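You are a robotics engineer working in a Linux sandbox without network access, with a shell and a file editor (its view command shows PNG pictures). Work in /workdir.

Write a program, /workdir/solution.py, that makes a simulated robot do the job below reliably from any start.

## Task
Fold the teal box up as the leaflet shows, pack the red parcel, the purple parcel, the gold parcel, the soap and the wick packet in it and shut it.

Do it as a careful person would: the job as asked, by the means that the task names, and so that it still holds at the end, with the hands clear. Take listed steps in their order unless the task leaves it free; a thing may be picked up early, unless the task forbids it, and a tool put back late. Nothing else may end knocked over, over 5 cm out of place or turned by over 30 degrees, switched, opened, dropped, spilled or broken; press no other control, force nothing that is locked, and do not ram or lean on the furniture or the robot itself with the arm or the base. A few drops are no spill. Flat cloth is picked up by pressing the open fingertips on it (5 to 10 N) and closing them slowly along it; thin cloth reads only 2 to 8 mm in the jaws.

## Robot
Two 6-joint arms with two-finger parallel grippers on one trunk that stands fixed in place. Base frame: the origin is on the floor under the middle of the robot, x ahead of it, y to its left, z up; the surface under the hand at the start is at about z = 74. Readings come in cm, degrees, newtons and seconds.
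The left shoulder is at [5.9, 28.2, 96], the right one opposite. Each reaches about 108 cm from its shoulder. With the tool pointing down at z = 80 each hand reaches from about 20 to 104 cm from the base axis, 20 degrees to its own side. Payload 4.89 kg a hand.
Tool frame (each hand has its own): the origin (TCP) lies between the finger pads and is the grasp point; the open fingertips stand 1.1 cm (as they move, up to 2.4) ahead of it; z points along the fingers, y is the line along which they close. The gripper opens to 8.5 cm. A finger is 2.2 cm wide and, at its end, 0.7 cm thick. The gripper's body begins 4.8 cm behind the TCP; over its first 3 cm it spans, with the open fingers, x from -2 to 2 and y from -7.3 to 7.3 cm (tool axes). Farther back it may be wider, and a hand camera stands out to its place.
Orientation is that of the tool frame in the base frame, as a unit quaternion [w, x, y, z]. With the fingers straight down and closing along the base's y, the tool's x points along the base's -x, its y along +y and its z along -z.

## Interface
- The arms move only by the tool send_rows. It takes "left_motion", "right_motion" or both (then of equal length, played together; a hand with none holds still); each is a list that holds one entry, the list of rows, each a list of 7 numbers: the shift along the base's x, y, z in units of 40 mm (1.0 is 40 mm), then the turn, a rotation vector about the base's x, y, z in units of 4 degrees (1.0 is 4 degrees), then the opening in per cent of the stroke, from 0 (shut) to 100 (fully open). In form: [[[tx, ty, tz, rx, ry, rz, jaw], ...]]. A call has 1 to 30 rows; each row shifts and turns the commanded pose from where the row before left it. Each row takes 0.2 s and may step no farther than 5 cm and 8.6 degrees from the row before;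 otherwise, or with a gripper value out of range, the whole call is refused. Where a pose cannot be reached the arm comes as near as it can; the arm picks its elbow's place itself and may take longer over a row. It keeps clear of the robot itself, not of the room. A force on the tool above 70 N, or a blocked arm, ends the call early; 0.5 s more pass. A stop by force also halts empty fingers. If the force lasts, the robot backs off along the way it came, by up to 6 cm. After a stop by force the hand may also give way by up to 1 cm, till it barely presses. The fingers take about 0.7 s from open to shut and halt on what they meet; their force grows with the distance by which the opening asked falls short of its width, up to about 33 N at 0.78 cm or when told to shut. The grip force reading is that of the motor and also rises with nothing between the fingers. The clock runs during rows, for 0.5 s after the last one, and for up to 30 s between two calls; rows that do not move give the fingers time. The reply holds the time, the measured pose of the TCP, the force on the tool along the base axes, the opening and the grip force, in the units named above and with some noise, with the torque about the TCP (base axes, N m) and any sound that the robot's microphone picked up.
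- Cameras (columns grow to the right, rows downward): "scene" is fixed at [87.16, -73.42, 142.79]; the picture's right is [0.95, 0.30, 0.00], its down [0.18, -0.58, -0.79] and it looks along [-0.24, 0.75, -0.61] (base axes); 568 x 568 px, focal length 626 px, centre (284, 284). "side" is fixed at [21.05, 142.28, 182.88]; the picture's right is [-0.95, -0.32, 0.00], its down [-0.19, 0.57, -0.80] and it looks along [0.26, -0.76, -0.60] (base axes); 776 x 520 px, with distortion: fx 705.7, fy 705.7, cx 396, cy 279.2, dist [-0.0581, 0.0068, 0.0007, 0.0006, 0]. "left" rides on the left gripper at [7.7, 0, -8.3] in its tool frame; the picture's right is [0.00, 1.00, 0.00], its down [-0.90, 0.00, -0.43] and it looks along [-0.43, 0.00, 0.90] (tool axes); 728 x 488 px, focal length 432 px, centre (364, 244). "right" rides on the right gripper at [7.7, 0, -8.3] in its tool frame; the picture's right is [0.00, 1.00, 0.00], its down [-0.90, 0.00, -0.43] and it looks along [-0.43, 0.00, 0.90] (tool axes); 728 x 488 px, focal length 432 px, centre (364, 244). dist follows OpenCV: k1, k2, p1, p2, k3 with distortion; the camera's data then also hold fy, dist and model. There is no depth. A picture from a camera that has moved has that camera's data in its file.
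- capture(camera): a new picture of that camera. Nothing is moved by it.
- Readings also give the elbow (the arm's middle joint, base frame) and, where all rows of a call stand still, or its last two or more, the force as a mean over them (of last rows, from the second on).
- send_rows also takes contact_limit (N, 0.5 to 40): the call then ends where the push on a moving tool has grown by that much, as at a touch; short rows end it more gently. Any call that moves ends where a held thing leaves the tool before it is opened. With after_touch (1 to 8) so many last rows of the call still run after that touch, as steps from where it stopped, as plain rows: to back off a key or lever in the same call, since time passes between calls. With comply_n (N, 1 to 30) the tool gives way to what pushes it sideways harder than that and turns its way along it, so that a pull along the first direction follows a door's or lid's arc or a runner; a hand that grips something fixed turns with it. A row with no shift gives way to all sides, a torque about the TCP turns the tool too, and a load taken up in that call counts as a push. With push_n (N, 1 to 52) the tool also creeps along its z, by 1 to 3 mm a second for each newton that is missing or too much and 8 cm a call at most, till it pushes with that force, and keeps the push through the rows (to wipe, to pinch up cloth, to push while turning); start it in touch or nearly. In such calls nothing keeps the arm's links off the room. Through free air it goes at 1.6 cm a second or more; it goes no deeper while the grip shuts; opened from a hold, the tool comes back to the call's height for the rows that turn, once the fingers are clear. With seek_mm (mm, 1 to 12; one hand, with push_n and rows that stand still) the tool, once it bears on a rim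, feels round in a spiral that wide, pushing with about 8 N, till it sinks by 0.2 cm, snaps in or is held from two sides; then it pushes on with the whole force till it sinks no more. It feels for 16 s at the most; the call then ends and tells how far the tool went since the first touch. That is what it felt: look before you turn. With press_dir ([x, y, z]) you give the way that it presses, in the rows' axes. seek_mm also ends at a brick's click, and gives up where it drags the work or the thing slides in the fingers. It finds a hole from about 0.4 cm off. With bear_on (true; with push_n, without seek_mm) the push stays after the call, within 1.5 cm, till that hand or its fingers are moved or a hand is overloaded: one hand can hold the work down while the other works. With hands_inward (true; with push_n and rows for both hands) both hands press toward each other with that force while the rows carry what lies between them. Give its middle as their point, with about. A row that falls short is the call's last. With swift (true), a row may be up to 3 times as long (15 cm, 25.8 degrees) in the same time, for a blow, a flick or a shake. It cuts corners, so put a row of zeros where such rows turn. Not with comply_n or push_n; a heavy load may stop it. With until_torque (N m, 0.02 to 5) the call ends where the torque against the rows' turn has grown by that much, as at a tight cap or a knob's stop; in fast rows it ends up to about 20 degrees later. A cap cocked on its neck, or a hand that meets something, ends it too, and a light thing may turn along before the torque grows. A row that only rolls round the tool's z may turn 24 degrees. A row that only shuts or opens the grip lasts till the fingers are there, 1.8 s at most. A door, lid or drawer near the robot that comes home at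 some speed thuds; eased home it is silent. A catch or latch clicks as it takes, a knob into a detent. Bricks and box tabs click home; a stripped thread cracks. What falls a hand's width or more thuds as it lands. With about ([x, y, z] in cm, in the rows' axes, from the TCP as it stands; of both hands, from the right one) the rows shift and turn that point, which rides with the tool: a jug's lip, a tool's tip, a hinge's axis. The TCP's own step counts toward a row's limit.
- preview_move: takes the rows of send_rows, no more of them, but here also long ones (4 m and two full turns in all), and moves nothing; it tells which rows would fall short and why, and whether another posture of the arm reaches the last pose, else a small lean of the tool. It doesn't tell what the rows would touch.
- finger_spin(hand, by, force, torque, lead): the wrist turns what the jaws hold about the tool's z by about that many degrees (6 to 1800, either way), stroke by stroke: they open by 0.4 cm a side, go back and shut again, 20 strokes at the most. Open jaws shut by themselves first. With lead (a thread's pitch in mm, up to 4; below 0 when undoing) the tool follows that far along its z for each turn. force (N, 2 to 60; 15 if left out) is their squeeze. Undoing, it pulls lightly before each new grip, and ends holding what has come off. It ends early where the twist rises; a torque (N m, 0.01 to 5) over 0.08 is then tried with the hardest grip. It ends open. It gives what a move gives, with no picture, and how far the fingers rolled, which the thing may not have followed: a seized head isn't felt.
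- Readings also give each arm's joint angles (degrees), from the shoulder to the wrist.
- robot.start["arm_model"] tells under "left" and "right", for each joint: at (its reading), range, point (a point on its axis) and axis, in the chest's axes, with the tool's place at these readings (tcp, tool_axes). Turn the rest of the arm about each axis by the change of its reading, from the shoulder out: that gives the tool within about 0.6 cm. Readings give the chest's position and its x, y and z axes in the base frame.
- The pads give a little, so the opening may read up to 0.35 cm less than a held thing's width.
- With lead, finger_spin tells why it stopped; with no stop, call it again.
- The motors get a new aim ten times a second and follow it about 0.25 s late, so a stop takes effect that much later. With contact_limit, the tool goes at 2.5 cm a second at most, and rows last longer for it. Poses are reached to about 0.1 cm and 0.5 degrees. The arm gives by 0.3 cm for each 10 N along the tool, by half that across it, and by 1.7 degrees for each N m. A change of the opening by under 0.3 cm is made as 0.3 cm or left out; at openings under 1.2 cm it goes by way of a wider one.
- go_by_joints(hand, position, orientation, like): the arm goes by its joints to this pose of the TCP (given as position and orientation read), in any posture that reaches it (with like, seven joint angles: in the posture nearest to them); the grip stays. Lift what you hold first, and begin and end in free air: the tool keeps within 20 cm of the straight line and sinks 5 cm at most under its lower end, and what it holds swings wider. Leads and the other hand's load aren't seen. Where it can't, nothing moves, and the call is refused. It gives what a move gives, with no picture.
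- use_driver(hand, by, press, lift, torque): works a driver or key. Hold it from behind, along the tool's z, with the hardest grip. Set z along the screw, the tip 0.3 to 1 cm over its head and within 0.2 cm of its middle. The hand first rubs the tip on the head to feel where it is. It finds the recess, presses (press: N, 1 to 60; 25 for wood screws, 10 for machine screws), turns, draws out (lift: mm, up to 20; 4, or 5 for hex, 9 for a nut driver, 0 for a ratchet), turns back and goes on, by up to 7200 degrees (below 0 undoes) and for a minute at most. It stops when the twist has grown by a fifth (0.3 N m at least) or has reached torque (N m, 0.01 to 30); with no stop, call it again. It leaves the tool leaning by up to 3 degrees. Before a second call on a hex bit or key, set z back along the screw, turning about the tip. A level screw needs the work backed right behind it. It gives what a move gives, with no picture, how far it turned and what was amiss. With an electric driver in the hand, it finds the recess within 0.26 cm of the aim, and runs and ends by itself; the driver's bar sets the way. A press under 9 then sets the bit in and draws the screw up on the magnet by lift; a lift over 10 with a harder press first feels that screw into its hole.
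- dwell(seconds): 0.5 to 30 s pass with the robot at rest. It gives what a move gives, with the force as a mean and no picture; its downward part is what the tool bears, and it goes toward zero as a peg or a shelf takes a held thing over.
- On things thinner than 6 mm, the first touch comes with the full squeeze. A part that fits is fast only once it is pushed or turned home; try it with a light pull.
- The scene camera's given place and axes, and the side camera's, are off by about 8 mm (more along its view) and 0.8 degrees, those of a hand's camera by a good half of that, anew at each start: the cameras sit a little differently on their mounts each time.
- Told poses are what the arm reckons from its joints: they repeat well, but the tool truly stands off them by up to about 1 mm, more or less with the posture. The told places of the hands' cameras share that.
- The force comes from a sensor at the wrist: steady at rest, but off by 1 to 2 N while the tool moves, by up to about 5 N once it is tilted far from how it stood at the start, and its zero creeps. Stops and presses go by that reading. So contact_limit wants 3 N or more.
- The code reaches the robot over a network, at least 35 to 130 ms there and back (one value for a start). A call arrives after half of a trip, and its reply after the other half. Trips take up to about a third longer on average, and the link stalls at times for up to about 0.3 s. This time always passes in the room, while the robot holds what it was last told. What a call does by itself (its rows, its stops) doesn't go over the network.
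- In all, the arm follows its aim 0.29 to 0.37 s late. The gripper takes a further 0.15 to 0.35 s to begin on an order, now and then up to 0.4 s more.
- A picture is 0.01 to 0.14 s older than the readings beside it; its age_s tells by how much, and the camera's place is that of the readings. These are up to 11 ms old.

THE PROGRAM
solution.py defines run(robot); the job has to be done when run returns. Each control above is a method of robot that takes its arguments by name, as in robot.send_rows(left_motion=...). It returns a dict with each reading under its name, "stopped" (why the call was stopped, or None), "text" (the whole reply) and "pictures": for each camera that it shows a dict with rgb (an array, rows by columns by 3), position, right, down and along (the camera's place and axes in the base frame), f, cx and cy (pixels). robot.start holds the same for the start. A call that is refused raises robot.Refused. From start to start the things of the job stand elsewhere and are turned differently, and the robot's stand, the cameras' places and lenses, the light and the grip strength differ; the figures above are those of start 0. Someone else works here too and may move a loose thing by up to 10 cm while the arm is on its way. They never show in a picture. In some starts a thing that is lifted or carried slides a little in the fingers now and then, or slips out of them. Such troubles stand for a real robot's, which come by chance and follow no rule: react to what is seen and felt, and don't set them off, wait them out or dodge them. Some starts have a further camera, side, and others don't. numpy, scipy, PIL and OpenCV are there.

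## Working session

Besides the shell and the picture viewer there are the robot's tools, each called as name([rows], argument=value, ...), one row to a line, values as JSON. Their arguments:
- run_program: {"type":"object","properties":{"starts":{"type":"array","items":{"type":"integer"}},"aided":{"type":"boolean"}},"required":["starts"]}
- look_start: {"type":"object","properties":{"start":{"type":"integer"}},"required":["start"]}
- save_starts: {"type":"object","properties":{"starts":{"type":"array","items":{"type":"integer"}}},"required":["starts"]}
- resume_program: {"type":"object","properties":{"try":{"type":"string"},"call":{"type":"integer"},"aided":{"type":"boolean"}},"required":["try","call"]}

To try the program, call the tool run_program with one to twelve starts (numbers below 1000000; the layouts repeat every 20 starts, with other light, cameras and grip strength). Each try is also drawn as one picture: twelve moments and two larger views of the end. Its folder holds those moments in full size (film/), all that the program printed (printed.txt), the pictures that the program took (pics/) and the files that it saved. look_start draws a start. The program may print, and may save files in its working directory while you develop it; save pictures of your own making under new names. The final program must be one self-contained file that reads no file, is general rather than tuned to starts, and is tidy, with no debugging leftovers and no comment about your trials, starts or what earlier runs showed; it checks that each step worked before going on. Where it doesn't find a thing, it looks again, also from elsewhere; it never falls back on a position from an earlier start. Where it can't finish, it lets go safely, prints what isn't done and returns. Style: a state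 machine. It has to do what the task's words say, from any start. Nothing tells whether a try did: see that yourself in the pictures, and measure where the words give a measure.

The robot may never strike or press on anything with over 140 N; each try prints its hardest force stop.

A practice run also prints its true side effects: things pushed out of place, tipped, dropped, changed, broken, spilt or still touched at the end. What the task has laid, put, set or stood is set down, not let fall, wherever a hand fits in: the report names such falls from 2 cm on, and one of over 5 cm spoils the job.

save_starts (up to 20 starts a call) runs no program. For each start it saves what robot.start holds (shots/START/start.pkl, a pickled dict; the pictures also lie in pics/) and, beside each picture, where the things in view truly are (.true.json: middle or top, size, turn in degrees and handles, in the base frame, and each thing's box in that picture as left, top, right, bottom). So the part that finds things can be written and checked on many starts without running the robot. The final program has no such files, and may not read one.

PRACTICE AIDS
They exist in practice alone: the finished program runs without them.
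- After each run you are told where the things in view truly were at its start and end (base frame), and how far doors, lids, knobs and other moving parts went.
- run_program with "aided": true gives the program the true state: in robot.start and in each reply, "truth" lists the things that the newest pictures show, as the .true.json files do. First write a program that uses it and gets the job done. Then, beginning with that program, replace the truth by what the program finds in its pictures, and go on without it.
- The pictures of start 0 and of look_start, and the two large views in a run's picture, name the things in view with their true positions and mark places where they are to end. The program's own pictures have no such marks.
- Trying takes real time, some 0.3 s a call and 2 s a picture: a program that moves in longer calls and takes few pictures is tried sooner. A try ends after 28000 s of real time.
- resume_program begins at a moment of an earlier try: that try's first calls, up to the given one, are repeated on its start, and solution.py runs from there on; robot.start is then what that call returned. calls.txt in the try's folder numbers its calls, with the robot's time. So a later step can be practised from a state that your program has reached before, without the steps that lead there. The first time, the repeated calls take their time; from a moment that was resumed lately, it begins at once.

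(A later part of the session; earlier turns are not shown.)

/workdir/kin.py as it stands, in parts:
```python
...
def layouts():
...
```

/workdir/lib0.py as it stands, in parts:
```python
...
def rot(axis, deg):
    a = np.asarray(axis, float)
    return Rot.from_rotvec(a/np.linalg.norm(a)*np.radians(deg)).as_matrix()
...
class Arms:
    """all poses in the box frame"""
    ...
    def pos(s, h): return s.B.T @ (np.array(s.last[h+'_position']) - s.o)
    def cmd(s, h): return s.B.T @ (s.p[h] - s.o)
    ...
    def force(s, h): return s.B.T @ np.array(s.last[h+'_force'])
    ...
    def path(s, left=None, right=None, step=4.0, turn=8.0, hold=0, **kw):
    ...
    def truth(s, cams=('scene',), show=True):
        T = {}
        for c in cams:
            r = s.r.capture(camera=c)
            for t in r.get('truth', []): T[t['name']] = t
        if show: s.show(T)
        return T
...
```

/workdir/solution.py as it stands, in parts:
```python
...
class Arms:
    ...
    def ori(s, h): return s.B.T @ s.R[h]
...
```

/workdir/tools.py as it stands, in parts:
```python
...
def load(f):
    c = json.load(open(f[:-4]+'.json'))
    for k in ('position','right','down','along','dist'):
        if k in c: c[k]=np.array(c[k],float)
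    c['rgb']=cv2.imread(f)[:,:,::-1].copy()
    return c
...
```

View /workdir/start0/pics/000_scene.png

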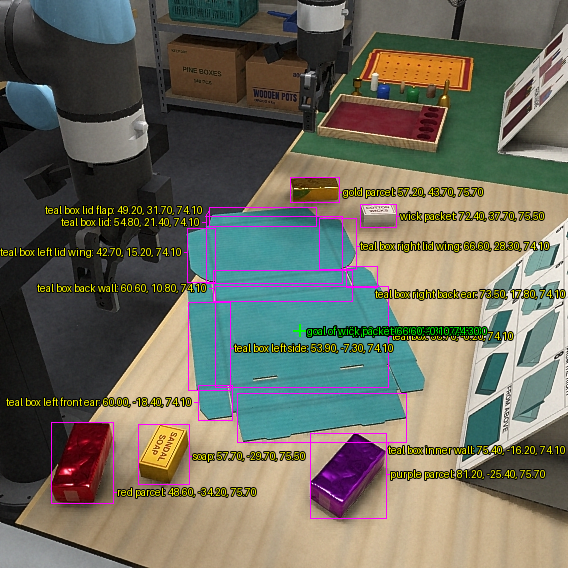

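View /workdir/runs/010_start1/film.png

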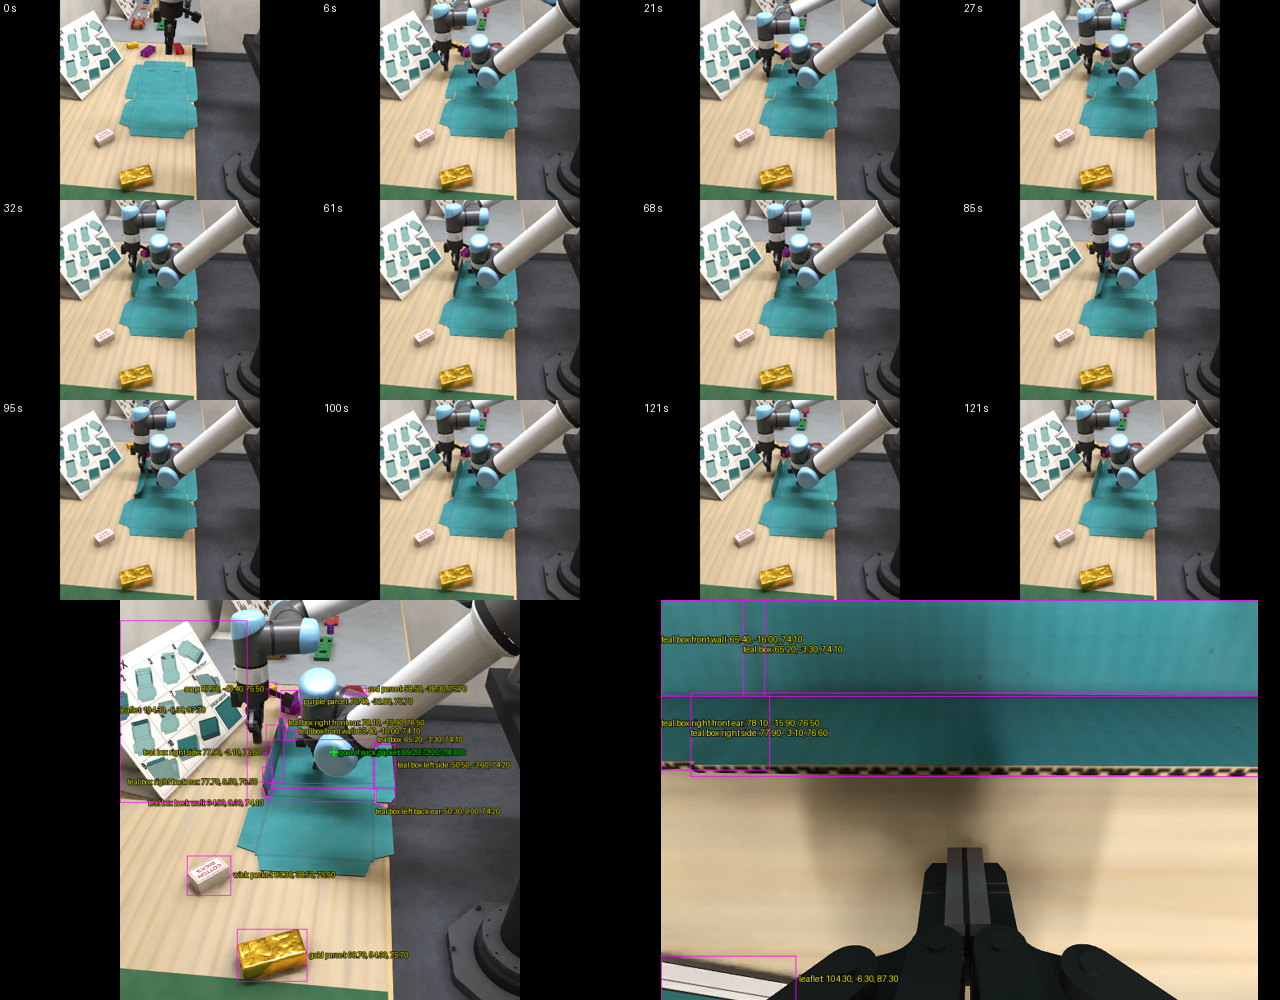

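```bash
cd /workdir; cat runs/010_start1/solution.py | sed -n '/^def run/,$p'; cat runs/010_start1/calls.txt | head -80; cat shots/1/pics/000_scene.true.json | python3 -c "
import json,sys
d=json.load(sys.stdin)
for t in d['things']: print(t)
print({k:v for k,v in d.items() if k!='things'})"
```

```text
def run(robot):
    A = Arms(robot, [65.1,-3.3,74.], 1.4)
    def ang():
        t=A.truth(('right',),False)['teal box right side']; return t['now']
    def log(tag):
        w=np.degrees(Rot.from_matrix(q2R(A.last['right_orientation'])@A.R['right'].T).as_rotvec())
        print(tag,A.pos('right'),A.force('right'),ang(), w.round(1))
    A.path(left=[([1,3,20],T(0,25,-90),0),([1,3,3.6],)], right=[([19,-3,24],T(0),0),([19,-3,6.0],)])
    A.path(left=[(None,)], hold=8, push_n=40, bear_on=True, press_dir=[0,0,-1])
    A.move('right',[18.5,-3,3.0])
    A.move('right',[18.5,-3,2.05],step=0.3)
    A.move('right',[17.3,-3,2.05],step=0.3)
    def arc(th,L=4.0,z0=2.1):
        a=np.radians(th); return ([12.2+1.1+L*np.cos(a),-3,z0+(L+0.2)*np.sin(a)],)
    A.path(right=[arc(t) for t in (5,10,15,20,25,30)],step=0.3,hold=2); log('arc')
    A.move('right',A.cmd('right')+[2.5,0,-0.5],step=0.4,hold=2); log('free')
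    A.move('right',[18.6,-3,2.3],step=0.5)
    A.move('right',[17.6,-3,2.3],step=0.3,hold=2);log('edge')
    for p in ([17.45,-3,2.9],[17.25,-3,3.5],[16.9,-3,4.1],[16.4,-3,4.5],[15.7,-3,4.9],[14.8,-3,5.3]):
        A.move('right',p,step=0.3,hold=2);log('push')
    def at(th,r=3.8):
        a=np.radians(th)
        return ([12.2+r*np.cos(a)+1.1+0.14*np.sin(a),-3,2.36+0.14+r*np.sin(a)-0.14*np.cos(a)],)
    for top,wait in ((90,0),(90,20),(105,0),(120,0),(135,0),(150,0)):
        A.path(right=[at(t) for t in range(75,top+1,5)],step=0.6,hold=2); log(f'th {top}')
        if wait: robot.dwell(seconds=wait);A.path(right=[(None,)],hold=2); log('waited')
        A.path(right=[at(t) for t in range(top,89,-10)]+[([17.5,-3,5.6],)],step=0.6,hold=2); log('  free')
    robot.dwell(seconds=20); log('later')
    A.truth(('scene',))
1 3.7 s send_rows
2 6.2 s send_rows
3 7.9 s send_rows
4 9.4 s send_rows
5 11.1 s send_rows
6 14.6 s send_rows
7 14.6 s capture
8 17.1 s send_rows
9 17.2 s capture
10 19.5 s send_rows
11 21.4 s send_rows
12 21.5 s capture
13 23.2 s send_rows
14 23.2 s capture
15 24.9 s send_rows
16 25.0 s capture
17 26.6 s send_rows
18 26.7 s capture
19 28.4 s send_rows
20 28.4 s capture
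21 30.1 s send_rows
22 30.2 s capture
23 32.1 s send_rows
24 32.2 s capture
25 34.2 s send_rows
26 34.3 s capture
27 37.0 s send_rows
28 37.0 s capture
29 39.9 s send_rows
30 40.0 s capture
31 60.6 s dwell
32 61.8 s send_rows
33 61.9 s capture
34 64.6 s send_rows
35 64.7 s capture
36 68.3 s send_rows
37 68.3 s capture
38 71.6 s send_rows
39 71.7 s capture
40 75.8 s send_rows
41 75.9 s capture
42 79.8 s send_rows
43 79.9 s capture
44 84.5 s send_rows
45 84.6 s capture
46 89.2 s send_rows
47 89.3 s capture
48 94.6 s send_rows
49 94.6 s capture
50 99.7 s send_rows
51 99.8 s capture
52 120.4 s dwell
53 120.4 s capture
54 120.5 s capture
{'name': 'teal box', 'centre': [65.1, -3.3, 74.1], 'size': [24.3, 20.3, 0.3], 'yaw': 1.0, 'tilt': 0, 'foot_top_z': [74.0, 74.3], 'box': [215, 199, 362, 267]}
{'name': 'red parcel', 'centre': [58.5, -38.3, 75.7], 'size': [10.1, 5.0, 3.4], 'yaw': -74.0, 'tilt': 0, 'foot_top_z': [74.0, 77.4], 'box': [320, 121, 353, 155]}
{'name': 'teal box inside', 'top': [65.1, -3.1, 74.3], 'size': [21.6, 16.6], 'yaw': 1.0}
{'name': 'purple parcel', 'centre': [76.4, -32.8, 75.7], 'size': [10.1, 5.0, 3.4], 'yaw': -113.0, 'tilt': 0, 'foot_top_z': [74.0, 77.4], 'box': [228, 128, 272, 164]}
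{'name': 'gold parcel', 'centre': [68.7, 54.3, 75.7], 'size': [10.1, 5.0, 3.4], 'yaw': -157.0, 'tilt': 0, 'foot_top_z': [74.0, 77.4], 'box': [166, 467, 265, 541]}
{'name': 'soap', 'centre': [87.5, -40.4, 75.5], 'size': [6.5, 4.0, 3.0], 'yaw': 32.0, 'tilt': 0, 'foot_top_z': [74.0, 77.0], 'box': [188, 117, 223, 141]}
{'name': 'wick packet', 'centre': [83.3, 38.5, 75.5], 'size': [6.5, 4.0, 3.0], 'yaw': 47.0, 'tilt': 0, 'foot_top_z': [74.0, 77.0], 'box': [95, 363, 157, 419]}
{'name': 'teal box inner wall', 'centre': [65.5, -21.4, 74.1], 'handles': [[65.6, -23.0, 74.1]], 'moves': 'turns', 'axis': [-1.0, -0.02, 0.0], 'pivot': [65.5, -19.0, 74.1], 'now': 0.0, 'shut_open': [90.0, 0.0], 'box': [237, 172, 357, 189]}
{'name': 'teal box left front ear', 'centre': [50.8, -16.4, 74.1], 'handles': [[51.8, -18.6, 74.1]], 'moves': 'turns', 'axis': [-1.0, -0.02, 0.0], 'pivot': [50.7, -13.4, 74.1], 'now': 0.0, 'shut_open': [90.0, 0.0], 'box': [360, 188, 384, 205]}
{'name': 'teal box wall top', 'centre': [65.5, -18.7, 74.1], 'moves': 'turns', 'axis': [-1.0, -0.02, 0.0], 'pivot': [65.4, -18.3, 74.1], 'now': -0.0, 'shut_open': [90.0, 0.0], 'box': [236, 184, 357, 190]}
{'name': 'teal box front wall', 'centre': [65.4, -15.9, 74.1], 'moves': 'turns', 'axis': [-1.0, -0.02, 0.0], 'pivot': [65.3, -13.4, 74.1], 'now': -0.0, 'shut_open': [90.0, 0.0], 'box': [231, 186, 360, 204]}
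{'name': 'teal box lid', 'centre': [64.5, 21.5, 74.1], 'moves': 'turns', 'axis': [1.0, 0.02, 0.0], 'pivot': [64.7, 11.8, 74.1], 'now': 0.0, 'shut_open': [90.0, 0.0], 'box': [193, 279, 363, 373]}
{'name': 'teal box left lid wing', 'centre': [50.8, 21.5, 74.1], 'handles': [[49.4, 22.5, 74.1]], 'moves': 'turns', 'axis': [-0.02, 1.0, 0.0], 'pivot': [52.8, 21.2, 74.1], 'now': 0.0, 'shut_open': [90.0, 0.0], 'box': [359, 288, 391, 369]}
{'name': 'teal box lid flap', 'centre': [64.2, 33.1, 74.1], 'handles': [[64.2, 34.4, 74.1]], 'moves': 'turns', 'axis': [1.0, 0.02, 0.0], 'pivot': [64.2, 31.1, 74.1], 'now': 0.0, 'shut_open': [90.0, 0.0], 'box': [197, 363, 359, 394]}
{'name': 'teal box back wall', 'centre': [64.8, 9.4, 74.1], 'moves': 'turns', 'axis': [1.0, 0.02, 0.0], 'pivot': [64.8, 6.9, 74.1], 'now': -0.0, 'shut_open': [90.0, 0.0], 'box': [211, 261, 362, 287]}
{'name': 'teal box left back ear', 'centre': [50.2, 9.0, 74.1], 'handles': [[51.1, 11.1, 74.1]], 'moves': 'turns', 'axis': [1.0, 0.02, 0.0], 'pivot': [50.2, 6.2, 74.1], 'now': 0.0, 'shut_open': [90.0, 0.0], 'box': [363, 266, 391, 289]}
{'time_s': 0.0}
```

```bash
cd /workdir; cat > tmp/lay.py <<'E'
import sys; sys.path.insert(0,'/workdir')
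from kin import *
L=layouts()
for s,T in enumerate(L):
    b=T['teal box']; c=np.array(b['centre']); y=b['yaw']
    if abs(y)>90: y=(y+180+180)%360-180
    a=np.radians(y); B=np.array([[np.cos(a),np.sin(a)],[-np.sin(a),np.cos(a)]])
    f=lambda n:(lambda p:f"({p[0]:4.0f},{p[1]:4.0f})")(B@(np.array(T[n]['centre'])-c)[:2]) if n in T else '    -      '
    P=lambda u,v: c[:2]+B.T@[u,v]
    d=lambda p,h: np.hypot(p[0]-6,p[1]-42*h)
    print(f"{s:2d} c=({c[0]:.0f},{c[1]:4.0f}) yaw {y:3.0f}",*[f(n) for n in ('red parcel','purple parcel','soap','gold parcel','wick packet','leaflet')], 
      f"| Rside {d(P(18.5,-3),-1):.0f} Lside {d(P(18.5,3),1):.0f} LbackEar {d(P(14,16),1):.0f} Lwing {d(P(17.3,27),1):.0f} Rlid {d(P(0,20),-1):.0f} Rfloor {d(P(0,8),-1):.0f} Lfloor {d(P(0,-8),1):.0f}")
E
python3 tmp/lay.py; ls pics start0 start0/pics
```

```text
 0 c=(67,  -0) yaw  29 ( -32, -21) (   0, -29) ( -22, -21) (  13,  43) (  23,  30)     -       | Rside 92 Lside 81 LbackEar 69 Lwing 64 Rlid 78 Rfloor 75 Lfloor 81
 1 c=(65,  -3) yaw   1 (  -7, -35) (  11, -30) (  22, -37) (   5,  58) (  19,  41)     -       | Rside 86 Lside 88 LbackEar 78 Lwing 78 Rlid 83 Rfloor 75 Lfloor 80
 2 c=(78, -24) yaw  10 ( -20, -26) (   7, -28) (  -9, -28) (  -5,  59) (  -6,  44)     -       | Rside 93 Lside 108 LbackEar 96 Lwing 92 Rlid 78 Rfloor 75 Lfloor 104
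 3 c=(65, -19) yaw  -3 ( -10, -35) (   3, -30) (  25, -18) ( -13,  44) (   1,  51)     -       | Rside 80 Lside 98 LbackEar 87 Lwing 85 Rlid 74 Rfloor 67 Lfloor 90
 4 c=(71, -19) yaw   7 (  -8, -30) (   0, -29) (   8, -32) (  10,  52) (  -2,  51)     -       | Rside 87 Lside 100 LbackEar 88 Lwing 85 Rlid 76 Rfloor 71 Lfloor 96
 5 c=(72, -16) yaw -17 (  27, -12) (   4, -27) (  -4, -39) ( -25,  44) (   1,  51)     -       | Rside 84 Lside 104 LbackEar 96 Lwing 98 Rlid 85 Rfloor 76 Lfloor 91
 6 c=(59, -12) yaw   5 ( -15, -28) (  -2, -29) (   7, -29) (   2,  56) (  18,  46)     -       | Rside 77 Lside 87 LbackEar 76 Lwing 73 Rlid 72 Rfloor 65 Lfloor 83
 7 c=(59, -15) yaw  19 (   4, -28) ( -22, -24) (  -9, -37) (   1,  50) (  22,  25)     -       | Rside 77 Lside 84 LbackEar 71 Lwing 65 Rlid 65 Rfloor 61 Lfloor 85
 8 c=(68,  -7) yaw   9 ( -15, -34) (   3, -41) (  15, -36) (   2,  48) (  28,  49)     -       | Rside 88 Lside 91 LbackEar 80 Lwing 77 Rlid 81 Rfloor 75 Lfloor 85
 9 c=(61,   1) yaw   6 (  -2, -34) (  25, -36) ( -15, -38) (   2,  51) (  29,  38)     -       | Rside 85 Lside 81 LbackEar 71 Lwing 70 Rlid 82 Rfloor 75 Lfloor 74
10 c=(74,  -3) yaw  16 ( -26, -32) (  -1, -34) (  17, -27) (  -0,  51) (  23,  47)     -       | Rside 96 Lside 92 LbackEar 81 Lwing 78 Rlid 85 Rfloor 80 Lfloor 88
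11 c=(74,   6) yaw -15 (  -8, -30) (   7, -37) (  18, -22) ( -26,  34) ( -10,  48)     -       | Rside 94 Lside 94 LbackEar 89 Lwing 92 Rlid 99 Rfloor 89 Lfloor 79
12 c=(69,   1) yaw   5 ( -17, -40) (   6, -40) (  -5, -28) (   8,  54) (  17,  43)     -       | Rside 92 Lside 89 LbackEar 79 Lwing 79 Rlid 88 Rfloor 80 Lfloor 81
13 c=(68,  -8) yaw   5 ( -18, -26) (   8, -31) (  -3, -26) (  -9,  51) (   7,  54)     -       | Rside 87 Lside 92 LbackEar 82 Lwing 80 Rlid 81 Rfloor 74 Lfloor 86
14 c=(65, -13) yaw   9 ( -17, -30) (  -5, -31) (  21, -29) (   1,  54) (  18,  42)     -       | Rside 83 Lside 91 LbackEar 79 Lwing 76 Rlid 74 Rfloor 68 Lfloor 87
15 c=(66, -13) yaw -11 (  -4, -28) (   4, -38) (  23, -24) (   9,  46) ( -22,  31)     -       | Rside 81 Lside 96 LbackEar 87 Lwing 88 Rlid 80 Rfloor 72 Lfloor 85
16 c=(61, -21) yaw  -9 (  -2, -32) (   8, -29) (  19, -33) ( -19,  49) ( -16,  40)     -       | Rside 74 Lside 97 LbackEar 87 Lwing 85 Rlid 71 Rfloor 63 Lfloor 89
17 c=(62,  -1) yaw   7 ( -13, -29) (  -0, -30) (  16, -24) (  -2,  54) (  29,  33)     -       | Rside 85 Lside 83 LbackEar 73 Lwing 71 Rlid 81 Rfloor 74 Lfloor 76
18 c=(58,  -3) yaw  26 ( -29, -23) ( -12, -32) (  -2, -30) (  20,  52) (  27,  36)     -       | Rside 82 Lside 76 LbackEar 63 Lwing 57 Rlid 71 Rfloor 67 Lfloor 76
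19 c=(64, -18) yaw  20 (  -7, -32) (  15, -29) ( -15, -30) (  15,  51) (   4,  53)     -       | Rside 81 Lside 90 LbackEar 77 Lwing 71 Rlid 67 Rfloor 64 Lfloor 91
pics:

start0:
pics

start0/pics:
000_left.json
000_left.png
000_right.json
000_right.png
000_scene.json
000_scene.png
000_side.json
000_side.png
```

```bash
cd /workdir; cat > lib1.py <<'E'
def tip_len(w):
    return float(np.interp(w,[0,2,4,6,8.5],[2.36,2.33,2.15,1.85,1.15]))
def at(point, R, off, jaw=None):
    return (np.asarray(point,float) - R@np.asarray(off,float), R, jaw)
def V(*a): return np.array(a,float)
def hold(A,h,u,v,R,f=30):
    off=[0,0,2.36]
    A.path(**{h:[at([u,v,9],R,off,0),at([u,v,1.3],R,off,0)]})
    A.path(**{h:[(None,)]}, hold=7, push_n=f, bear_on=True, press_dir=[0,0,-1])
def angles(A,cam='scene'):
    t=A.truth((cam,),False)
    b=t.get('teal box')
    s=''
    if b: s+=f"box{(A.B.T@(np.array(b['centre'])-A.o)).round(1)} y{b['yaw']} t{b['tilt']} "
    sh=lambda n:''.join(w[0] for w in n[9:].split()[:-1])+'_'+n.split()[-1]
    return s+' '.join(f"{sh(n)}={x['now']:.0f}" for n,x in sorted(t.items()) if 'now' in x and abs(x['now'])>0.5)
def lift(A,h,hinge,n,L,R0,e,w=2.5,rise=0.9,bias=4,push=0.4,log=None,high=8):
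    """friction lift of a flat panel's edge; e = direction from finger B to finger A. returns (R, offB, Lmeasured)"""
    hinge=V(*hinge,0); n=V(*n,0); e=V(*e,0)
    sx=-np.sign(R0[:,0]@n); sA=np.sign(R0[:,1]@e); half=w/2+0.7; tl=tip_len(w)
    oA=V(sx*1.1,sA*half,tl); oB=V(sx*1.1,-sA*half,tl)
    Rb=rot(np.cross(e,-n),bias)@R0
    P=lambda r,z: hinge+n*r+e*half+Z*z
    jaw=w/8.5*100
    A.path(**{h:[at(P(L+0.7,high),Rb,oA,jaw),at(P(L+0.7,0.8),Rb,oA,jaw)]})
    A.path(**{h:[at(P(L+0.7,-0.12),Rb,oA),at(P(L-push,-0.12),Rb,oA)]},step=0.3,hold=2)
    m=A.pos(h)+Rb@oA-hinge
    if log: log(f'edge at {m@n:.2f} z {m[2]:.2f}')
    Lm=m@n
    roll=np.degrees(np.arcsin(rise/(2*half)))
    pts=[]
    for k in (0.25,0.5,0.75,1):
        z=rise*k; R=rot(np.cross(e,Z),roll*k)@Rb
        pts.append(at(P(np.sqrt(Lm**2-z*z)-push,z),R,oA))
    A.path(**{h:pts},step=0.3,hold=2)
    if log: log('risen')
    R=rot(np.cross(e,Z),roll)@rot(np.cross(e,-n),-bias/2)@R0
    A.path(**{h:[at(hinge+n*(np.sqrt(Lm**2-rise**2)-push)-e*half+Z*0.05,R,oB)]},step=0.3,turn=3,hold=2)
    if log: log('swapped')
    return R,oB,Lm,hinge-e*half
def arc(hinge,n,L,R,off,ths,d=0.9,push=0.4):
    n=V(*n,0); pts=[]
    for th in ths:
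        c,s=np.cos(np.radians(th)),np.sin(np.radians(th))
        k=push*np.clip((60-th)/30,0,1)
        if th<=90: r,z=L*c+0.14*s-k, 0.14+L*s-0.14*c-d
        else: r,z=(L-d)*c+0.14*s, 0.14+(L-d)*s-0.14*c
        pts.append(at(hinge+n*r+Z*z,R,off))
    return pts
E
cat > mk.sh <<'E'
#!/bin/bash
cd /workdir; cat lib0.py lib1.py - > solution.py
E
chmod +x mk.sh; ./mk.sh <<'E'
def run(robot):
    A = Arms(robot, [65.1,-3.3,74.], 1.4)
    def log(tag,h='right',cam='right'): print(tag,A.pos(h),A.force(h),A.last[h+'_grip_width'],angles(A,cam))
    RL=T(0,25,-90); off=[0,0,2.36]
    A.path(left=[at([0,3,15],RL,off,0),at([0,3,1.3],RL,off,0)], right=[([19,-6,24],T(0),30)])
    A.path(left=[(None,)], hold=7, push_n=10, press_dir=[0,0,-1]); log('press','left','scene')
    A.path(left=[(A.cmd('left')+[-3,0,0],)], step=0.4, push_n=10, press_dir=[0,0,-1]); log('drag','left','scene')
    A.path(left=[(A.cmd('left')+[3,0,0],)], step=0.4, push_n=10, press_dir=[0,0,-1]); log('drag','left','scene')
    A.path(left=[(None,)], hold=7, push_n=30, bear_on=True, press_dir=[0,0,-1])
    b=A.truth(('scene',),False)['teal box']; A.o[:2]=b['centre'][:2]
    for s in (1,-1):
        R,o,Lm,H=lift(A,'right',(s*12.2,-4),(s,0),4.85,T(0),(0,1),log=log)
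        for ths in ((15,20,25),(30,35,40),(50,60,70,80,90),(100,110,120,130,140)):
            A.path(right=arc(H,(s,0),Lm,R,o,ths),step=0.5,hold=2); log(f'th{ths[-1]}')
        A.path(right=arc(H,(s,0),Lm,R,o,(120,100))+[at(H+[s*1,0,9],R,o)],step=1); log('free','right','scene')
E
```

```text
(no output)
```

run_program(starts=[1], aided=true)

```text
start 1: the program ran to its end; ended at 56 s after 43 calls; force stops 0; side effects: gift pack is still touched; picture: runs/012_start1/film.png
truly, at the start (base frame, cm): teal box middle [65.1, -3.3, 74.1], turned 1.0 degrees; red parcel middle [58.5, -38.3, 75.7], turned -74.0 degrees; teal box inside top [65.1, -3.1, 74.3], turned 1.0 degrees; purple parcel middle [76.4, -32.8, 75.7], turned -113.0 degrees; gold parcel middle [68.7, 54.3, 75.7], turned -157.0 degrees; soap middle [87.5, -40.4, 75.5], turned 32.0 degrees; wick packet middle [83.3, 38.5, 75.5], turned 47.0 degrees; teal box inner wall middle [65.5, -21.4, 74.1], turned to 0.0 degrees (shut 90.0, open 0.0); teal box left front ear middle [50.8, -16.4, 74.1], turned to 0.0 degrees (shut 90.0, open 0.0); teal box wall top middle [65.5, -18.7, 74.1], turned to -0.0 degrees (shut 90.0, open 0.0); teal box front wall middle [65.4, -15.9, 74.1], turned to -0.0 degrees (shut 90.0, open 0.0); teal box lid middle [64.5, 21.5, 74.1], turned to 0.0 degrees (shut 90.0, open 0.0); teal box left lid wing middle [50.8, 21.5, 74.1], turned to 0.0 degrees (shut 90.0, open 0.0); teal box lid flap middle [64.2, 33.1, 74.1], turned to 0.0 degrees (shut 90.0, open 0.0); teal box back wall middle [64.8, 9.4, 74.1], turned to -0.0 degrees (shut 90.0, open 0.0); teal box left back ear middle [50.2, 9.0, 74.1], turned to 0.0 degrees (shut 90.0, open 0.0)
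truly, at the end (base frame, cm): teal box middle [65.8, -3.6, 74.1], turned 2.0 degrees; red parcel middle [58.5, -38.3, 75.7], turned -74.0 degrees; teal box inside top [65.8, -3.4, 74.3], turned 2.0 degrees; purple parcel middle [76.4, -32.8, 75.7], turned -113.0 degrees; gold parcel middle [68.7, 54.3, 75.7], turned -157.0 degrees; soap middle [87.5, -40.4, 75.5], turned 32.0 degrees; wick packet middle [83.3, 38.5, 75.5], turned 47.0 degrees; teal box back wall middle [65.5, 9.0, 74.1], turned to 0.1 degrees (shut 90.0, open 0.0); teal box left side middle [52.8, -4.0, 76.4], turned to 68.8 degrees (shut 90.0, open 0.0); teal box left front ear middle [53.1, -16.7, 76.4], turned to -0.1 degrees (shut 90.0, open 0.0); teal box right side middle [78.8, -3.2, 76.5], turned to 69.7 degrees (shut 90.0, open 0.0); teal box left back ear middle [52.4, 8.6, 76.4], turned to -0.1 degrees (shut 90.0, open 0.0); teal box right back ear middle [78.5, 9.3, 76.4], turned to -0.8 degrees (shut 90.0, open 0.0); teal box front wall middle [66.2, -16.2, 74.2], turned to 0.1 degrees (shut 90.0, open 0.0); teal box wall top middle [66.2, -19.0, 74.2], turned to -0.0 degrees (shut 90.0, open 0.0); teal box lid middle [65.1, 21.1, 74.2], turned to -0.1 degrees (shut 90.0, open 0.0)
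truly, parts that move: teal box inner wall turns from 90 (shut) to 0 (open) degrees: 0 at the start, 0 to 0 on the way, -0 at the end; teal box left front ear turns from 90 (shut) to 0 (open) degrees: 0 at the start, -0.1 to 0 on the way, -0.1 at the end; teal box wall top turns from 90 (shut) to 0 (open) degrees: -0 at the start, -0 to -0 on the way, -0 at the end; teal box front wall turns from 90 (shut) to 0 (open) degrees: -0 at the start, -0 to 0.2 on the way, 0.1 at the end; teal box lid turns from 90 (shut) to 0 (open) degrees: 0 at the start, -0.1 to 0 on the way, -0.1 at the end; teal box left lid wing turns from 90 (shut) to 0 (open) degrees: 0 at the start, 0 to 0 on the way, 0 at the end; teal box lid flap turns from 90 (shut) to 0 (open) degrees: 0 at the start, 0 to 0 on the way, 0 at the end; teal box back wall turns from 90 (shut) to 0 (open) degrees: -0 at the start, -0 to 0.1 on the way, 0.1 at the end
press [0.05 4.04 2.64] [-3.07  1.08 10.6 ] 0.0 box[0.  0.  0.1] y1.0 t0 
drag [-2.69  4.01  2.65] [4.31 0.49 8.4 ] 0.0 box[-2.  -0.1  0.1] y1.0 t0 
drag [-0.01  3.99  2.65] [-4.28  0.8  10.4 ] 0.0 box[ 0.4 -0.3  0.1] y1.0 t0 
edge at 4.74 z 0.12 [18.17 -3.93  2.4 ] [12.52  0.69  0.7 ] 2.57 box[0.  0.  0.1] y1.0 t0 
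risen [18.04 -4.45  2.81] [14.41  0.05 -2.1 ] 2.51 box[0.  0.  0.1] y1.0 t0 r_side=10
swapped [17.96 -4.65  2.81] [14.22  0.45 -1.5 ] 2.57 box[-0.1  0.   0.1] y1.0 t0 r_side=10
th25 [17.65 -4.68  3.96] [13.99 -0.54 -0.9 ] 2.57 box[-0.1  0.   0.1] y1.0 t0 r_side=24
th40 [17.05 -4.67  5.04] [ 9.67 -1.24  0.1 ] 2.57 box[-0.1  0.   0.1] y1.0 t0 r_side=39
th90 [13.54 -4.63  6.86] [ 4.26 -1.7   2.  ] 2.57 box[-0.1  0.   0.1] y1.0 t0 r_side=88
th140 [10.51 -4.66  5.68] [ 2.57 -1.06  5.3 ] 2.57 box[-0.1  0.   0.1] y1.0 t0 rb_ear=-1 rf_ear=-1 r_side=135
free [14.31 -4.63 11.68] [-0.51 -0.39 -0.2 ] 2.57 box[-0.1  0.   0.1] y1.0 t0 rb_ear=-1 rf_ear=-1 r_side=70
edge at 4.76 z -0.08 [-18.19  -3.88   2.2 ] [-7.13 -1.23  1.7 ] 2.51 box[0.  0.  0.1] y1.0 t0 rb_ear=-1 r_side=70
risen [-18.03  -4.34   2.57] [-6.43 -1.24 -2.5 ] 2.51 box[ 0.1 -0.   0.1] y1.0 t0 l_side=8 rb_ear=-1 r_side=70
swapped [-17.96  -4.5    2.57] [-6.14  2.55 -2.5 ] 2.51 box[ 0.2 -0.   0.1] y1.0 t0 l_side=8 rb_ear=-1 r_side=70
th25 [-17.67  -4.57   3.56] [-7.11 -0.23 -4.7 ] 2.57 box[ 0.2 -0.   0.1] y1.0 t0 l_side=18 rb_ear=-1 r_side=70
th40 [-17.16  -4.58   4.66] [-7.35 -1.82 -2.8 ] 2.57 box[ 0.3 -0.   0.1] y2.0 t0 l_side=32 rb_ear=-1 r_side=70
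th90 [-13.68  -4.59   6.73] [-4.72 -0.88  2.6 ] 2.57 box[ 0.3 -0.   0.1] y2.0 t0 l_side=83 rb_ear=-1 r_side=70
th140 [-10.53  -4.51   5.57] [-2.62 -0.84  4.7 ] 2.57 box[ 0.3 -0.   0.1] y2.0 t0 l_side=133 rb_ear=-1 r_side=70
free [-14.43  -4.56  11.68] [-0.4  -0.19 -0.5 ] 2.57 box[ 0.3 -0.   0.1] y2.0 t0 l_side=69 rb_ear=-1 r_side=70
```

```bash
cd /workdir
cat >> lib1.py <<'E'
def ear_path(s,end,phi,psis,R,z=3.0,r=3.8):
    """s: side sign (u), end: -1 front, +1 back"""
    c,sn=np.cos(np.radians(phi)),np.sin(np.radians(phi))
    a=V(s*c,0,sn); b=V(-s*sn,0,c); y=V(0,end,0); pts=[]
    for psi in psis:
        cp,sp=np.cos(np.radians(psi)),np.sin(np.radians(psi))
        d=y*cp+b*sp; m=y*sp-b*cp
        p=V(s*12.2,end*9.75,0.14)+d*r; p=p+a*(z-p[2])/a[2]
        mh=m.copy(); mh[2]=0; mh/=np.linalg.norm(mh)
        reach=1.1*abs(mh@R[:,0])+1.4*abs(mh@R[:,1])+0.14
        pts.append(at(p+mh*reach,R,[0,0,2.36],0))
    return pts
def arc2(hinge,n,L,R,off,ths,d=1.0,push=0.3,ramp=25):
    n=V(*n,0); pts=[]
    for th in ths:
        c,s=np.cos(np.radians(th)),np.sin(np.radians(th))
        k=push*np.clip((30-th)/15,0,1)
        Rr=rot(np.cross(-n,Z),min(ramp,max(0,th-5)*2)+1e-9)@R
        pts.append(at(hinge+n*(L*c+0.14*s-k)+Z*(0.14+L*s-0.14*c),Rr,np.array(off)-[0,0,d]))
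    return pts
E
./mk.sh <<'E'
def run(robot):
    A = Arms(robot, [65.85,-3.6,74.], 1.8)
    def log(tag,h='right',cam='right'): print(tag,A.pos(h),A.force(h),A.last[h+'_grip_width'],angles(A,cam))
    R=T(0)
    for s in (-1,1):
        p0=ear_path(s,-1,70,[-25],R)[0]
        A.path(right=[(V(*p0[0][:2],11),R,0),p0])
        A.path(right=ear_path(s,-1,70,range(-10,91,10),R),step=1,hold=2); log('ear90')
        A.path(right=ear_path(s,-1,70,range(100,151,10),R),step=1,hold=2); log('ear150')
        A.path(right=ear_path(s,-1,70,(130,110,90,70,50),R),step=1)
        A.path(right=[(A.cmd('right')+[0,0,6],)],hold=2); log('free',cam='scene')
    R,o,Lm,H=lift(A,'right',(0,-10.15),(0,-1),10.3,T(90),(1,0),push=0.3,log=log,high=9)
    for ths in ((8,11,14,17,20),(25,30,35,40),(50,60,70,80),(90,95,100)):
        A.path(right=arc2(H,(0,-1),Lm-0.1,R,o,ths),step=0.7,hold=2); log(f'th{ths[-1]}')
    log('up',cam='scene'); log('up',cam='left')
    R=A.ori('right')
    for ths in ((115,130),(145,160),(175,190)):
        A.path(right=[at(V(H[0],-9.9-3.8*np.cos(np.radians(t)),5.4+3.8*np.sin(np.radians(t))),R,o) for t in ths],step=0.7,hold=2); log(f'top{ths[-1]}')
    log('over',cam='scene'); log('up',cam='left')
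E
```

```text
(no output)
```

resume_program(try="012_start1", call=42, aided=true)

```text
start 1: the program ran to its end; ended at 108 s after 41 calls; force stops 0; side effects: gift pack is still touched; gift pack inner is still touched; picture: runs/013_start1/film.png
truly, at the start (base frame, cm): teal box middle [65.1, -3.3, 74.1], turned 1.0 degrees; red parcel middle [58.5, -38.3, 75.7], turned -74.0 degrees; teal box inside top [65.1, -3.1, 74.3], turned 1.0 degrees; purple parcel middle [76.4, -32.8, 75.7], turned -113.0 degrees; gold parcel middle [68.7, 54.3, 75.7], turned -157.0 degrees; soap middle [87.5, -40.4, 75.5], turned 32.0 degrees; wick packet middle [83.3, 38.5, 75.5], turned 47.0 degrees; teal box inner wall middle [65.5, -21.4, 74.1], turned to 0.0 degrees (shut 90.0, open 0.0); teal box left front ear middle [50.8, -16.4, 74.1], turned to 0.0 degrees (shut 90.0, open 0.0); teal box wall top middle [65.5, -18.7, 74.1], turned to -0.0 degrees (shut 90.0, open 0.0); teal box front wall middle [65.4, -15.9, 74.1], turned to -0.0 degrees (shut 90.0, open 0.0); teal box lid middle [64.5, 21.5, 74.1], turned to 0.0 degrees (shut 90.0, open 0.0); teal box left lid wing middle [50.8, 21.5, 74.1], turned to 0.0 degrees (shut 90.0, open 0.0); teal box lid flap middle [64.2, 33.1, 74.1], turned to 0.0 degrees (shut 90.0, open 0.0); teal box back wall middle [64.8, 9.4, 74.1], turned to -0.0 degrees (shut 90.0, open 0.0); teal box left back ear middle [50.2, 9.0, 74.1], turned to 0.0 degrees (shut 90.0, open 0.0)
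truly, at the end (base frame, cm): teal box middle [65.8, -3.5, 74.1], turned 2.0 degrees; red parcel middle [58.5, -38.3, 75.7], turned -74.0 degrees; teal box inside top [65.8, -3.3, 74.3], turned 2.0 degrees; purple parcel middle [76.4, -32.8, 75.7], turned -113.0 degrees; gold parcel middle [68.7, 54.3, 75.7], turned -157.0 degrees; soap middle [87.5, -40.4, 75.5], turned 32.0 degrees; wick packet middle [83.3, 38.5, 75.5], turned 47.0 degrees; teal box wall top middle [66.1, -11.5, 78.9], turned to 28.6 degrees (shut 90.0, open 0.0); teal box inner wall middle [66.0, -9.1, 80.2], turned to 11.0 degrees (shut 90.0, open 0.0); teal box front wall middle [66.1, -12.7, 76.4], turned to 112.4 degrees (shut 90.0, open 0.0); teal box back wall middle [65.5, 9.1, 74.1], turned to 0.1 degrees (shut 90.0, open 0.0); teal box left front ear middle [53.8, -11.1, 77.0], turned to 150.4 degrees (shut 90.0, open 0.0); teal box right front ear middle [78.3, -10.4, 77.0], turned to 151.0 degrees (shut 90.0, open 0.0); teal box left side middle [52.4, -3.9, 76.2], turned to 57.6 degrees (shut 90.0, open 0.0); teal box right side middle [79.3, -3.1, 76.2], turned to 57.8 degrees (shut 90.0, open 0.0); teal box left back ear middle [52.0, 8.7, 76.2], turned to -0.1 degrees (shut 90.0, open 0.0)
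truly, parts that move: teal box inner wall turns from 90 (shut) to 0 (open) degrees: 0 at the start, 0 to 11.6 on the way, 11 at the end; teal box left front ear turns from 90 (shut) to 0 (open) degrees: 0 at the start, -0.1 to 150.4 on the way, 150.4 at the end; teal box wall top turns from 90 (shut) to 0 (open) degrees: -0 at the start, -0 to 28.6 on the way, 28.6 at the end; teal box front wall turns from 90 (shut) to 0 (open) degrees: -0 at the start, -0 to 112.4 on the way, 112.4 at the end; teal box lid turns from 90 (shut) to 0 (open) degrees: 0 at the start, -0.1 to 0 on the way, -0.1 at the end; teal box left lid wing turns from 90 (shut) to 0 (open) degrees: 0 at the start, 0 to 0 on the way, 0 at the end; teal box lid flap turns from 90 (shut) to 0 (open) degrees: 0 at the start, 0 to 0 on the way, 0 at the end; teal box back wall turns from 90 (shut) to 0 (open) degrees: -0 at the start, -0 to 0.1 on the way, 0.1 at the end
0.1] y2.0 t0 lf_ear=74 l_side=65 rb_ear=-1 r_side=70
ear90 [  9.13 -11.32   5.4 ] [ 0.35 -1.51  0.5 ] 0.0 box[-0.   0.   0.1] y2.0 t0 l_side=65 rb_ear=-1 rf_ear=89 r_side=83
ear150 [ 9.6  -7.32  5.4 ] [-1.33 -0.86  0.6 ] 0.0 box[-0.   0.   0.1] y2.0 t0 l_side=65 rb_ear=-1 rf_ear=143 r_side=66
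free [ 11.32 -13.62  11.34] [-0.61 -0.38 -0.4 ] 0.0 box[-0.   0.   0.1] y2.0 t0 l_side=65 rb_ear=-1 rf_ear=75 r_side=66
edge at 10.23 z 0.09 [  0.17 -21.62   2.38] [ -1.52 -10.26   6.5 ] 2.48 box[-0.   0.   0.1] y2.0 t0 lf_ear=74 l_side=65 rf_ear=75 r_side=66
risen [ -0.32 -21.53   2.75] [  0.64 -11.33   0.8 ] 2.48 box[-0.   0.   0.1] y2.0 t0 f_wall=3 i_wall=1 lf_ear=74 l_side=65 rf_ear=75 r_side=66 w_top=2
swapped [ -0.47 -21.47   2.72] [ 1.7  -9.66  0.1 ] 2.48 box[-0.   0.   0.1] y2.0 t0 f_wall=3 i_wall=1 lf_ear=74 l_side=65 rf_ear=75 r_side=66 w_top=2
th20 [ -0.4  -21.45   4.56] [-1.28 -8.76 -0.2 ] 2.48 box[-0.   0.1  0.1] y2.0 t0 f_wall=11 i_wall=8 lf_ear=74 l_side=65 rf_ear=75 r_side=66 w_top=9
th40 [ -0.37 -19.8    7.57] [-0.17 -5.3  -0.7 ] 2.48 box[-0.   0.1  0.1] y2.0 t0 f_wall=30 i_wall=9 lf_ear=74 l_side=65 rf_ear=75 r_side=66 w_top=10
th80 [ -0.39 -13.75  11.11] [ 0.41 -2.91 -0.7 ] 2.48 box[-0.   0.1  0.1] y2.0 t0 f_wall=75 i_wall=7 lf_ear=82 l_side=65 rf_ear=82 r_side=66 w_top=8
th100 [ -0.39 -10.31  11.15] [-0.32 -3.89 -0.7 ] 2.48 box[-0.   0.1  0.1] y2.0 t0 f_wall=97 i_wall=6 lf_ear=105 l_side=65 rf_ear=106 r_side=66 w_top=7
up [ -0.39 -10.31  11.15] [-0.32 -3.89 -0.7 ] 2.48 box[-0.   0.1  0.1] y2.0 t0 f_wall=97 i_wall=6 lf_ear=105 l_side=65 rf_ear=106 r_side=66 w_top=7
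up [ -0.39 -10.31  11.15] [-0.32 -3.89 -0.7 ] 2.48 box[-0.   0.1  0.1] y2.0 t0 f_wall=97 i_wall=6 lf_ear=105 l_side=65 rf_ear=106 r_side=66 w_top=7
top130 [-0.64 -9.59 10.41] [-0.71 -3.58  3.8 ] 2.48 box[-0.   0.1  0.1] y2.0 t0 f_wall=99 i_wall=10 lf_ear=113 l_side=64 rf_ear=114 r_side=64 w_top=12
top160 [-0.64 -8.52  8.91] [-1.8  -3.15  6.3 ] 2.57 box[-0.   0.1  0.1] y2.0 t0 f_wall=109 i_wall=12 lf_ear=146 l_side=61 rf_ear=147 r_side=62 w_top=14
top190 [-0.65 -8.16  7.28] [-2.41 -0.32 12.4 ] 2.65 box[-0.   0.1  0.1] y2.0 t0 f_wall=112 i_wall=11 lf_ear=150 l_side=58 rf_ear=151 r_side=58 w_top=29
over [-0.65 -8.16  7.28] [-2.41 -0.32 12.4 ] 2.65 box[-0.   0.1  0.1] y2.0 t0 f_wall=112 i_wall=11 lf_ear=150 l_side=58 rf_ear=151 r_side=58 w_top=29
up [-0.65 -8.16  7.28] [-2.41 -0.32 12.4 ] 2.65 box[-0.   0.1  0.1] y2.0 t0 f_wall=112 i_wall=11 lf_ear=150 l_side=58 rf_ear=151 r_side=58 w_top=29
```

```bash
cd /workdir; head -5 runs/013_start1/printed.txt; ls runs/013_start1/pics/*.png | tr '\n' ' ' | sed 's#runs/013_start1/pics/##g'; python3 tools.py last 3 0.75 '*_scene' '*_left'
```

```text
ear90 [ -9.2  -11.29   5.34] [-1.44 -1.16  0.5 ] 0.0 box[-0.   0.   0.1] y2.0 t0 lf_ear=89 l_side=80 rb_ear=-1 r_side=70
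ear150 [-9.74 -7.35  5.33] [ 0.07 -1.1  -0.2 ] 0.0 box[-0.   0.   0.1] y2.0 t0 lf_ear=143 l_side=66 rb_ear=-1 r_side=70
free [-11.41 -13.68  11.32] [-0.52 -0.68 -0.6 ] 0.0 box[-0.   0.   0.1] y2.0 t0 lf_ear=74 l_side=65 rb_ear=-1 r_side=70
ear90 [  9.13 -11.32   5.4 ] [ 0.35 -1.51  0.5 ] 0.0 box[-0.   0.   0.1] y2.0 t0 l_side=65 rb_ear=-1 rf_ear=89 r_side=83
ear150 [ 9.6  -7.32  5.4 ] [-1.33 -0.86  0.6 ] 0.0 box[-0.   0.   0.1] y2.0 t0 l_side=65 rb_ear=-1 rf_ear=143 r_side=66
056_right.png 058_right.png 062_scene.png 066_right.png 068_right.png 072_scene.png 076_right.png 078_right.png 080_right.png 083_right.png 085_right.png 088_right.png 090_right.png 091_scene.png 092_left.png 094_right.png 096_right.png 099_right.png 100_scene.png 101_left.png runs/013_start1 ['062_scene.png', '072_scene.png', '091_scene.png', '100_scene.png', '092_left.png', '101_left.png']
```

View /workdir/tmp/s.png

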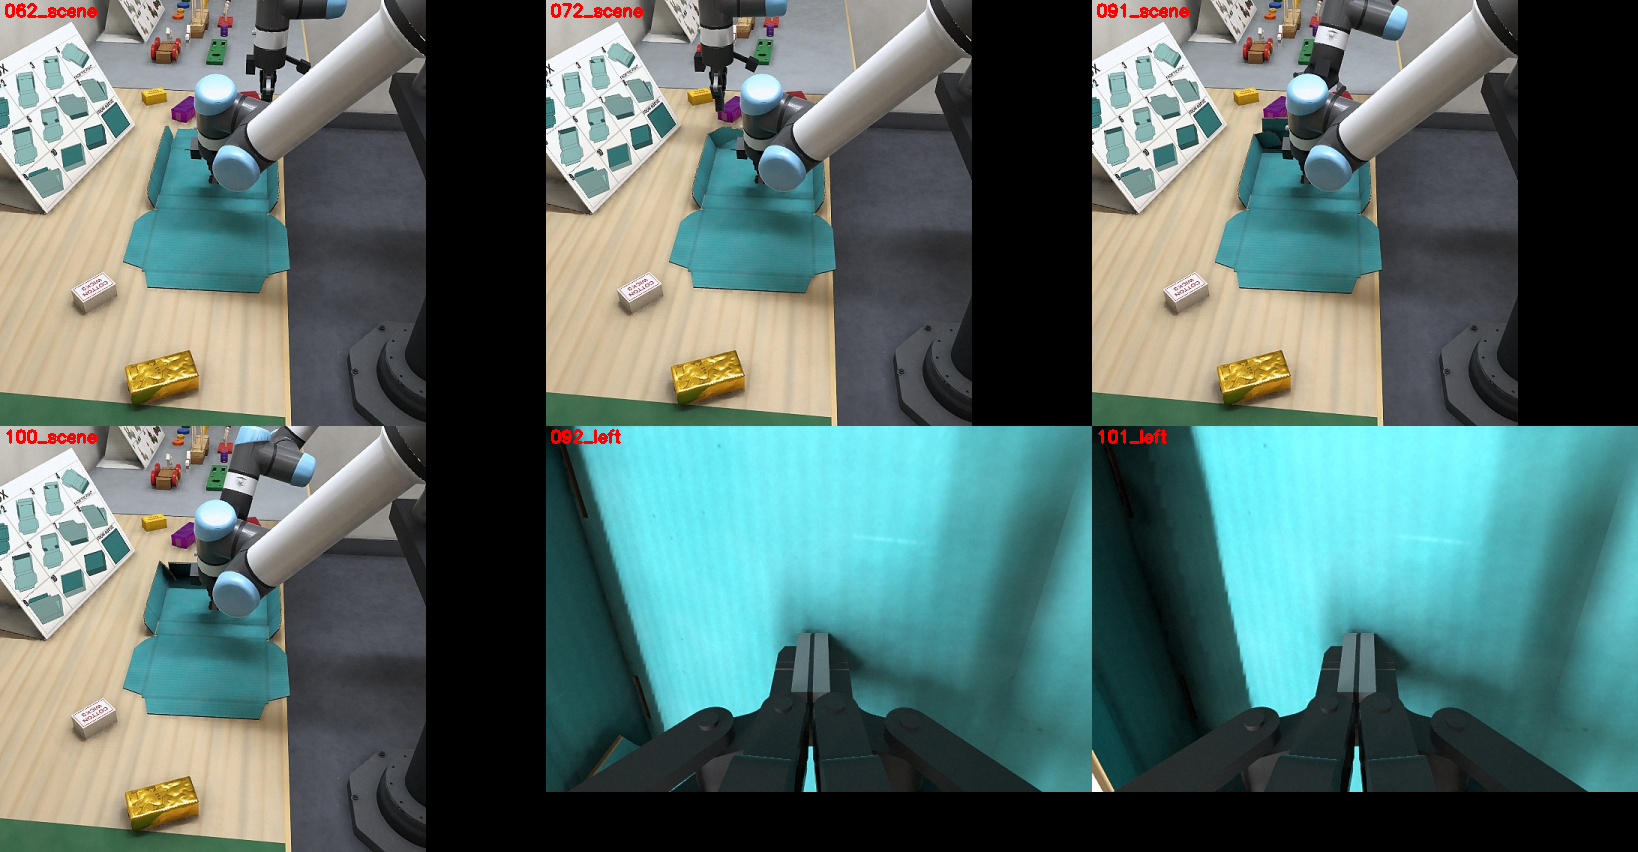

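```bash
cd /workdir; cat runs/010_start1/printed.txt; cat runs/011_start1/printed.txt
```

```text
arc [17.48 -3.16  4.64] [20.2  -0.09  3.5 ] 27.1 [ 0.  -1.5 -0. ]
free [19.23 -3.04  3.7 ] [-0.9   0.02 -0.3 ] 8.9 [ 0.  -0.1  0.1]
edge [17.95 -3.07  2.42] [13.97  2.86  1.3 ] 9.3 [ 0.1 -0.8 -0.1]
push [17.86 -3.06  2.97] [13.41  0.37  0.1 ] 15.7 [ 0.  -0.8 -0. ]
push [17.65 -3.06  3.57] [15.22  0.83  0.4 ] 23.3 [ 0.  -0.8 -0. ]
push [17.28 -3.06  4.31] [14.81  0.34  2.4 ] 33.1 [ 0.  -0.9 -0. ]
push [16.86 -3.08  4.88] [16.22  0.7   6.9 ] 41.4 [ 0.  -0.9 -0. ]
push [15.89 -3.1   5.04] [ 8.09 -0.5   4.2 ] 57.5 [ 0.  -0.3 -0. ]
push [14.94 -3.06  5.39] [ 5.87 -1.24  3.1 ] 70.2 [-0.1 -0.3  0.1]
th 90 [13.49 -3.04  6.13] [ 3.52  0.81 -0.3 ] 88.2 [ 0.  -0.1  0.1]
  free [17.49 -3.11  5.51] [-1.21 -0.27 -0.3 ] 44.3 [ 0.  -0.1  0.1]
th 90 [13.51 -3.07  6.29] [3.51 0.41 0.6 ] 87.9 [ 0.  -0.2  0.1]
waited [13.5  -3.09  6.29] [3.   0.13 1.1 ] 88.2 [ 0.  -0.2  0.1]
  free [17.52 -3.08  5.53] [-1.31 -0.57  0.1 ] 51.0 [ 0.  -0.1  0.1]
th 105 [12.59 -3.07  6.18] [ 4.89 -0.42  0.5 ] 101.5 [ 0.  -0.3  0.1]
  free [17.54 -3.14  5.56] [-1.4   0.03  0.4 ] 55.0 [ 0.  -0.1  0.1]
th 120 [11.66 -3.11  5.91] [3.94 1.4  2.  ] 116.7 [ 0.1 -0.3  0.1]
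  free [17.51 -3.13  5.51] [-1.2   0.03  0.  ] 62.0 [ 0.  -0.1  0.1]
th 135 [10.89 -3.14  5.43] [3.12 0.82 3.5 ] 130.9 [ 0.  -0.3  0.1]
  free [17.58 -3.15  5.55] [-1.    0.02  0.1 ] 70.0 [ 0.  -0.1  0.1]
th 150 [10.45 -3.15  4.98] [6.13 1.15 8.4 ] 140.4 [ 0.1 -0.6 -0. ]
  free [17.58 -3.15  5.55] [-1.22 -0.67  0.5 ] 77.3 [0.  0.  0.1]
later [17.58 -3.15  5.55] [-1.22 -0.67  0.5 ] 77.3 [0.  0.  0.1]
   T (array([ 0.1, -0. ,  0.1]), 1.0, 0) {'right side': 77.3, 'right front ear': -1.1, 'right back ear': -1.2}
th 135 [10.85 -3.06  5.39] [3.02 0.83 2.4 ] 132.8
waited [10.86 -3.08  5.38] [2.91 0.53 2.2 ] 132.9
  free [17.5  -3.02  5.55] [-1.62 -0.66  0.4 ] 77.3
th 135 [10.82 -3.09  5.36] [ 3.19 -0.28  1.1 ] 133.6
waited [10.82 -3.1   5.36] [ 3.19 -0.38  1.4 ] 133.6
  free [17.54 -3.1   5.57] [-1.21 -0.27  0.5 ] 77.3
th 135 [10.9  -3.1   5.37] [3.93 1.   1.6 ] 132.8
waited [10.9  -3.13  5.38] [3.4  0.02 1.7 ] 132.8
  free [17.53 -3.12  5.52] [-0.81 -0.58  0.4 ] 77.3
th 135 [10.89 -3.14  5.35] [2.83 1.03 3.  ] 133.0
waited [10.9  -3.18  5.35] [2.5  0.14 2.9 ] 133.1
  free [17.54 -3.15  5.51] [-0.91 -0.58  0.7 ] 77.3
later [17.54 -3.15  5.51] [-0.91 -0.58  0.7 ] 77.3
later [17.54 -3.15  5.51] [-0.91 -0.58  0.7 ] 77.3
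```

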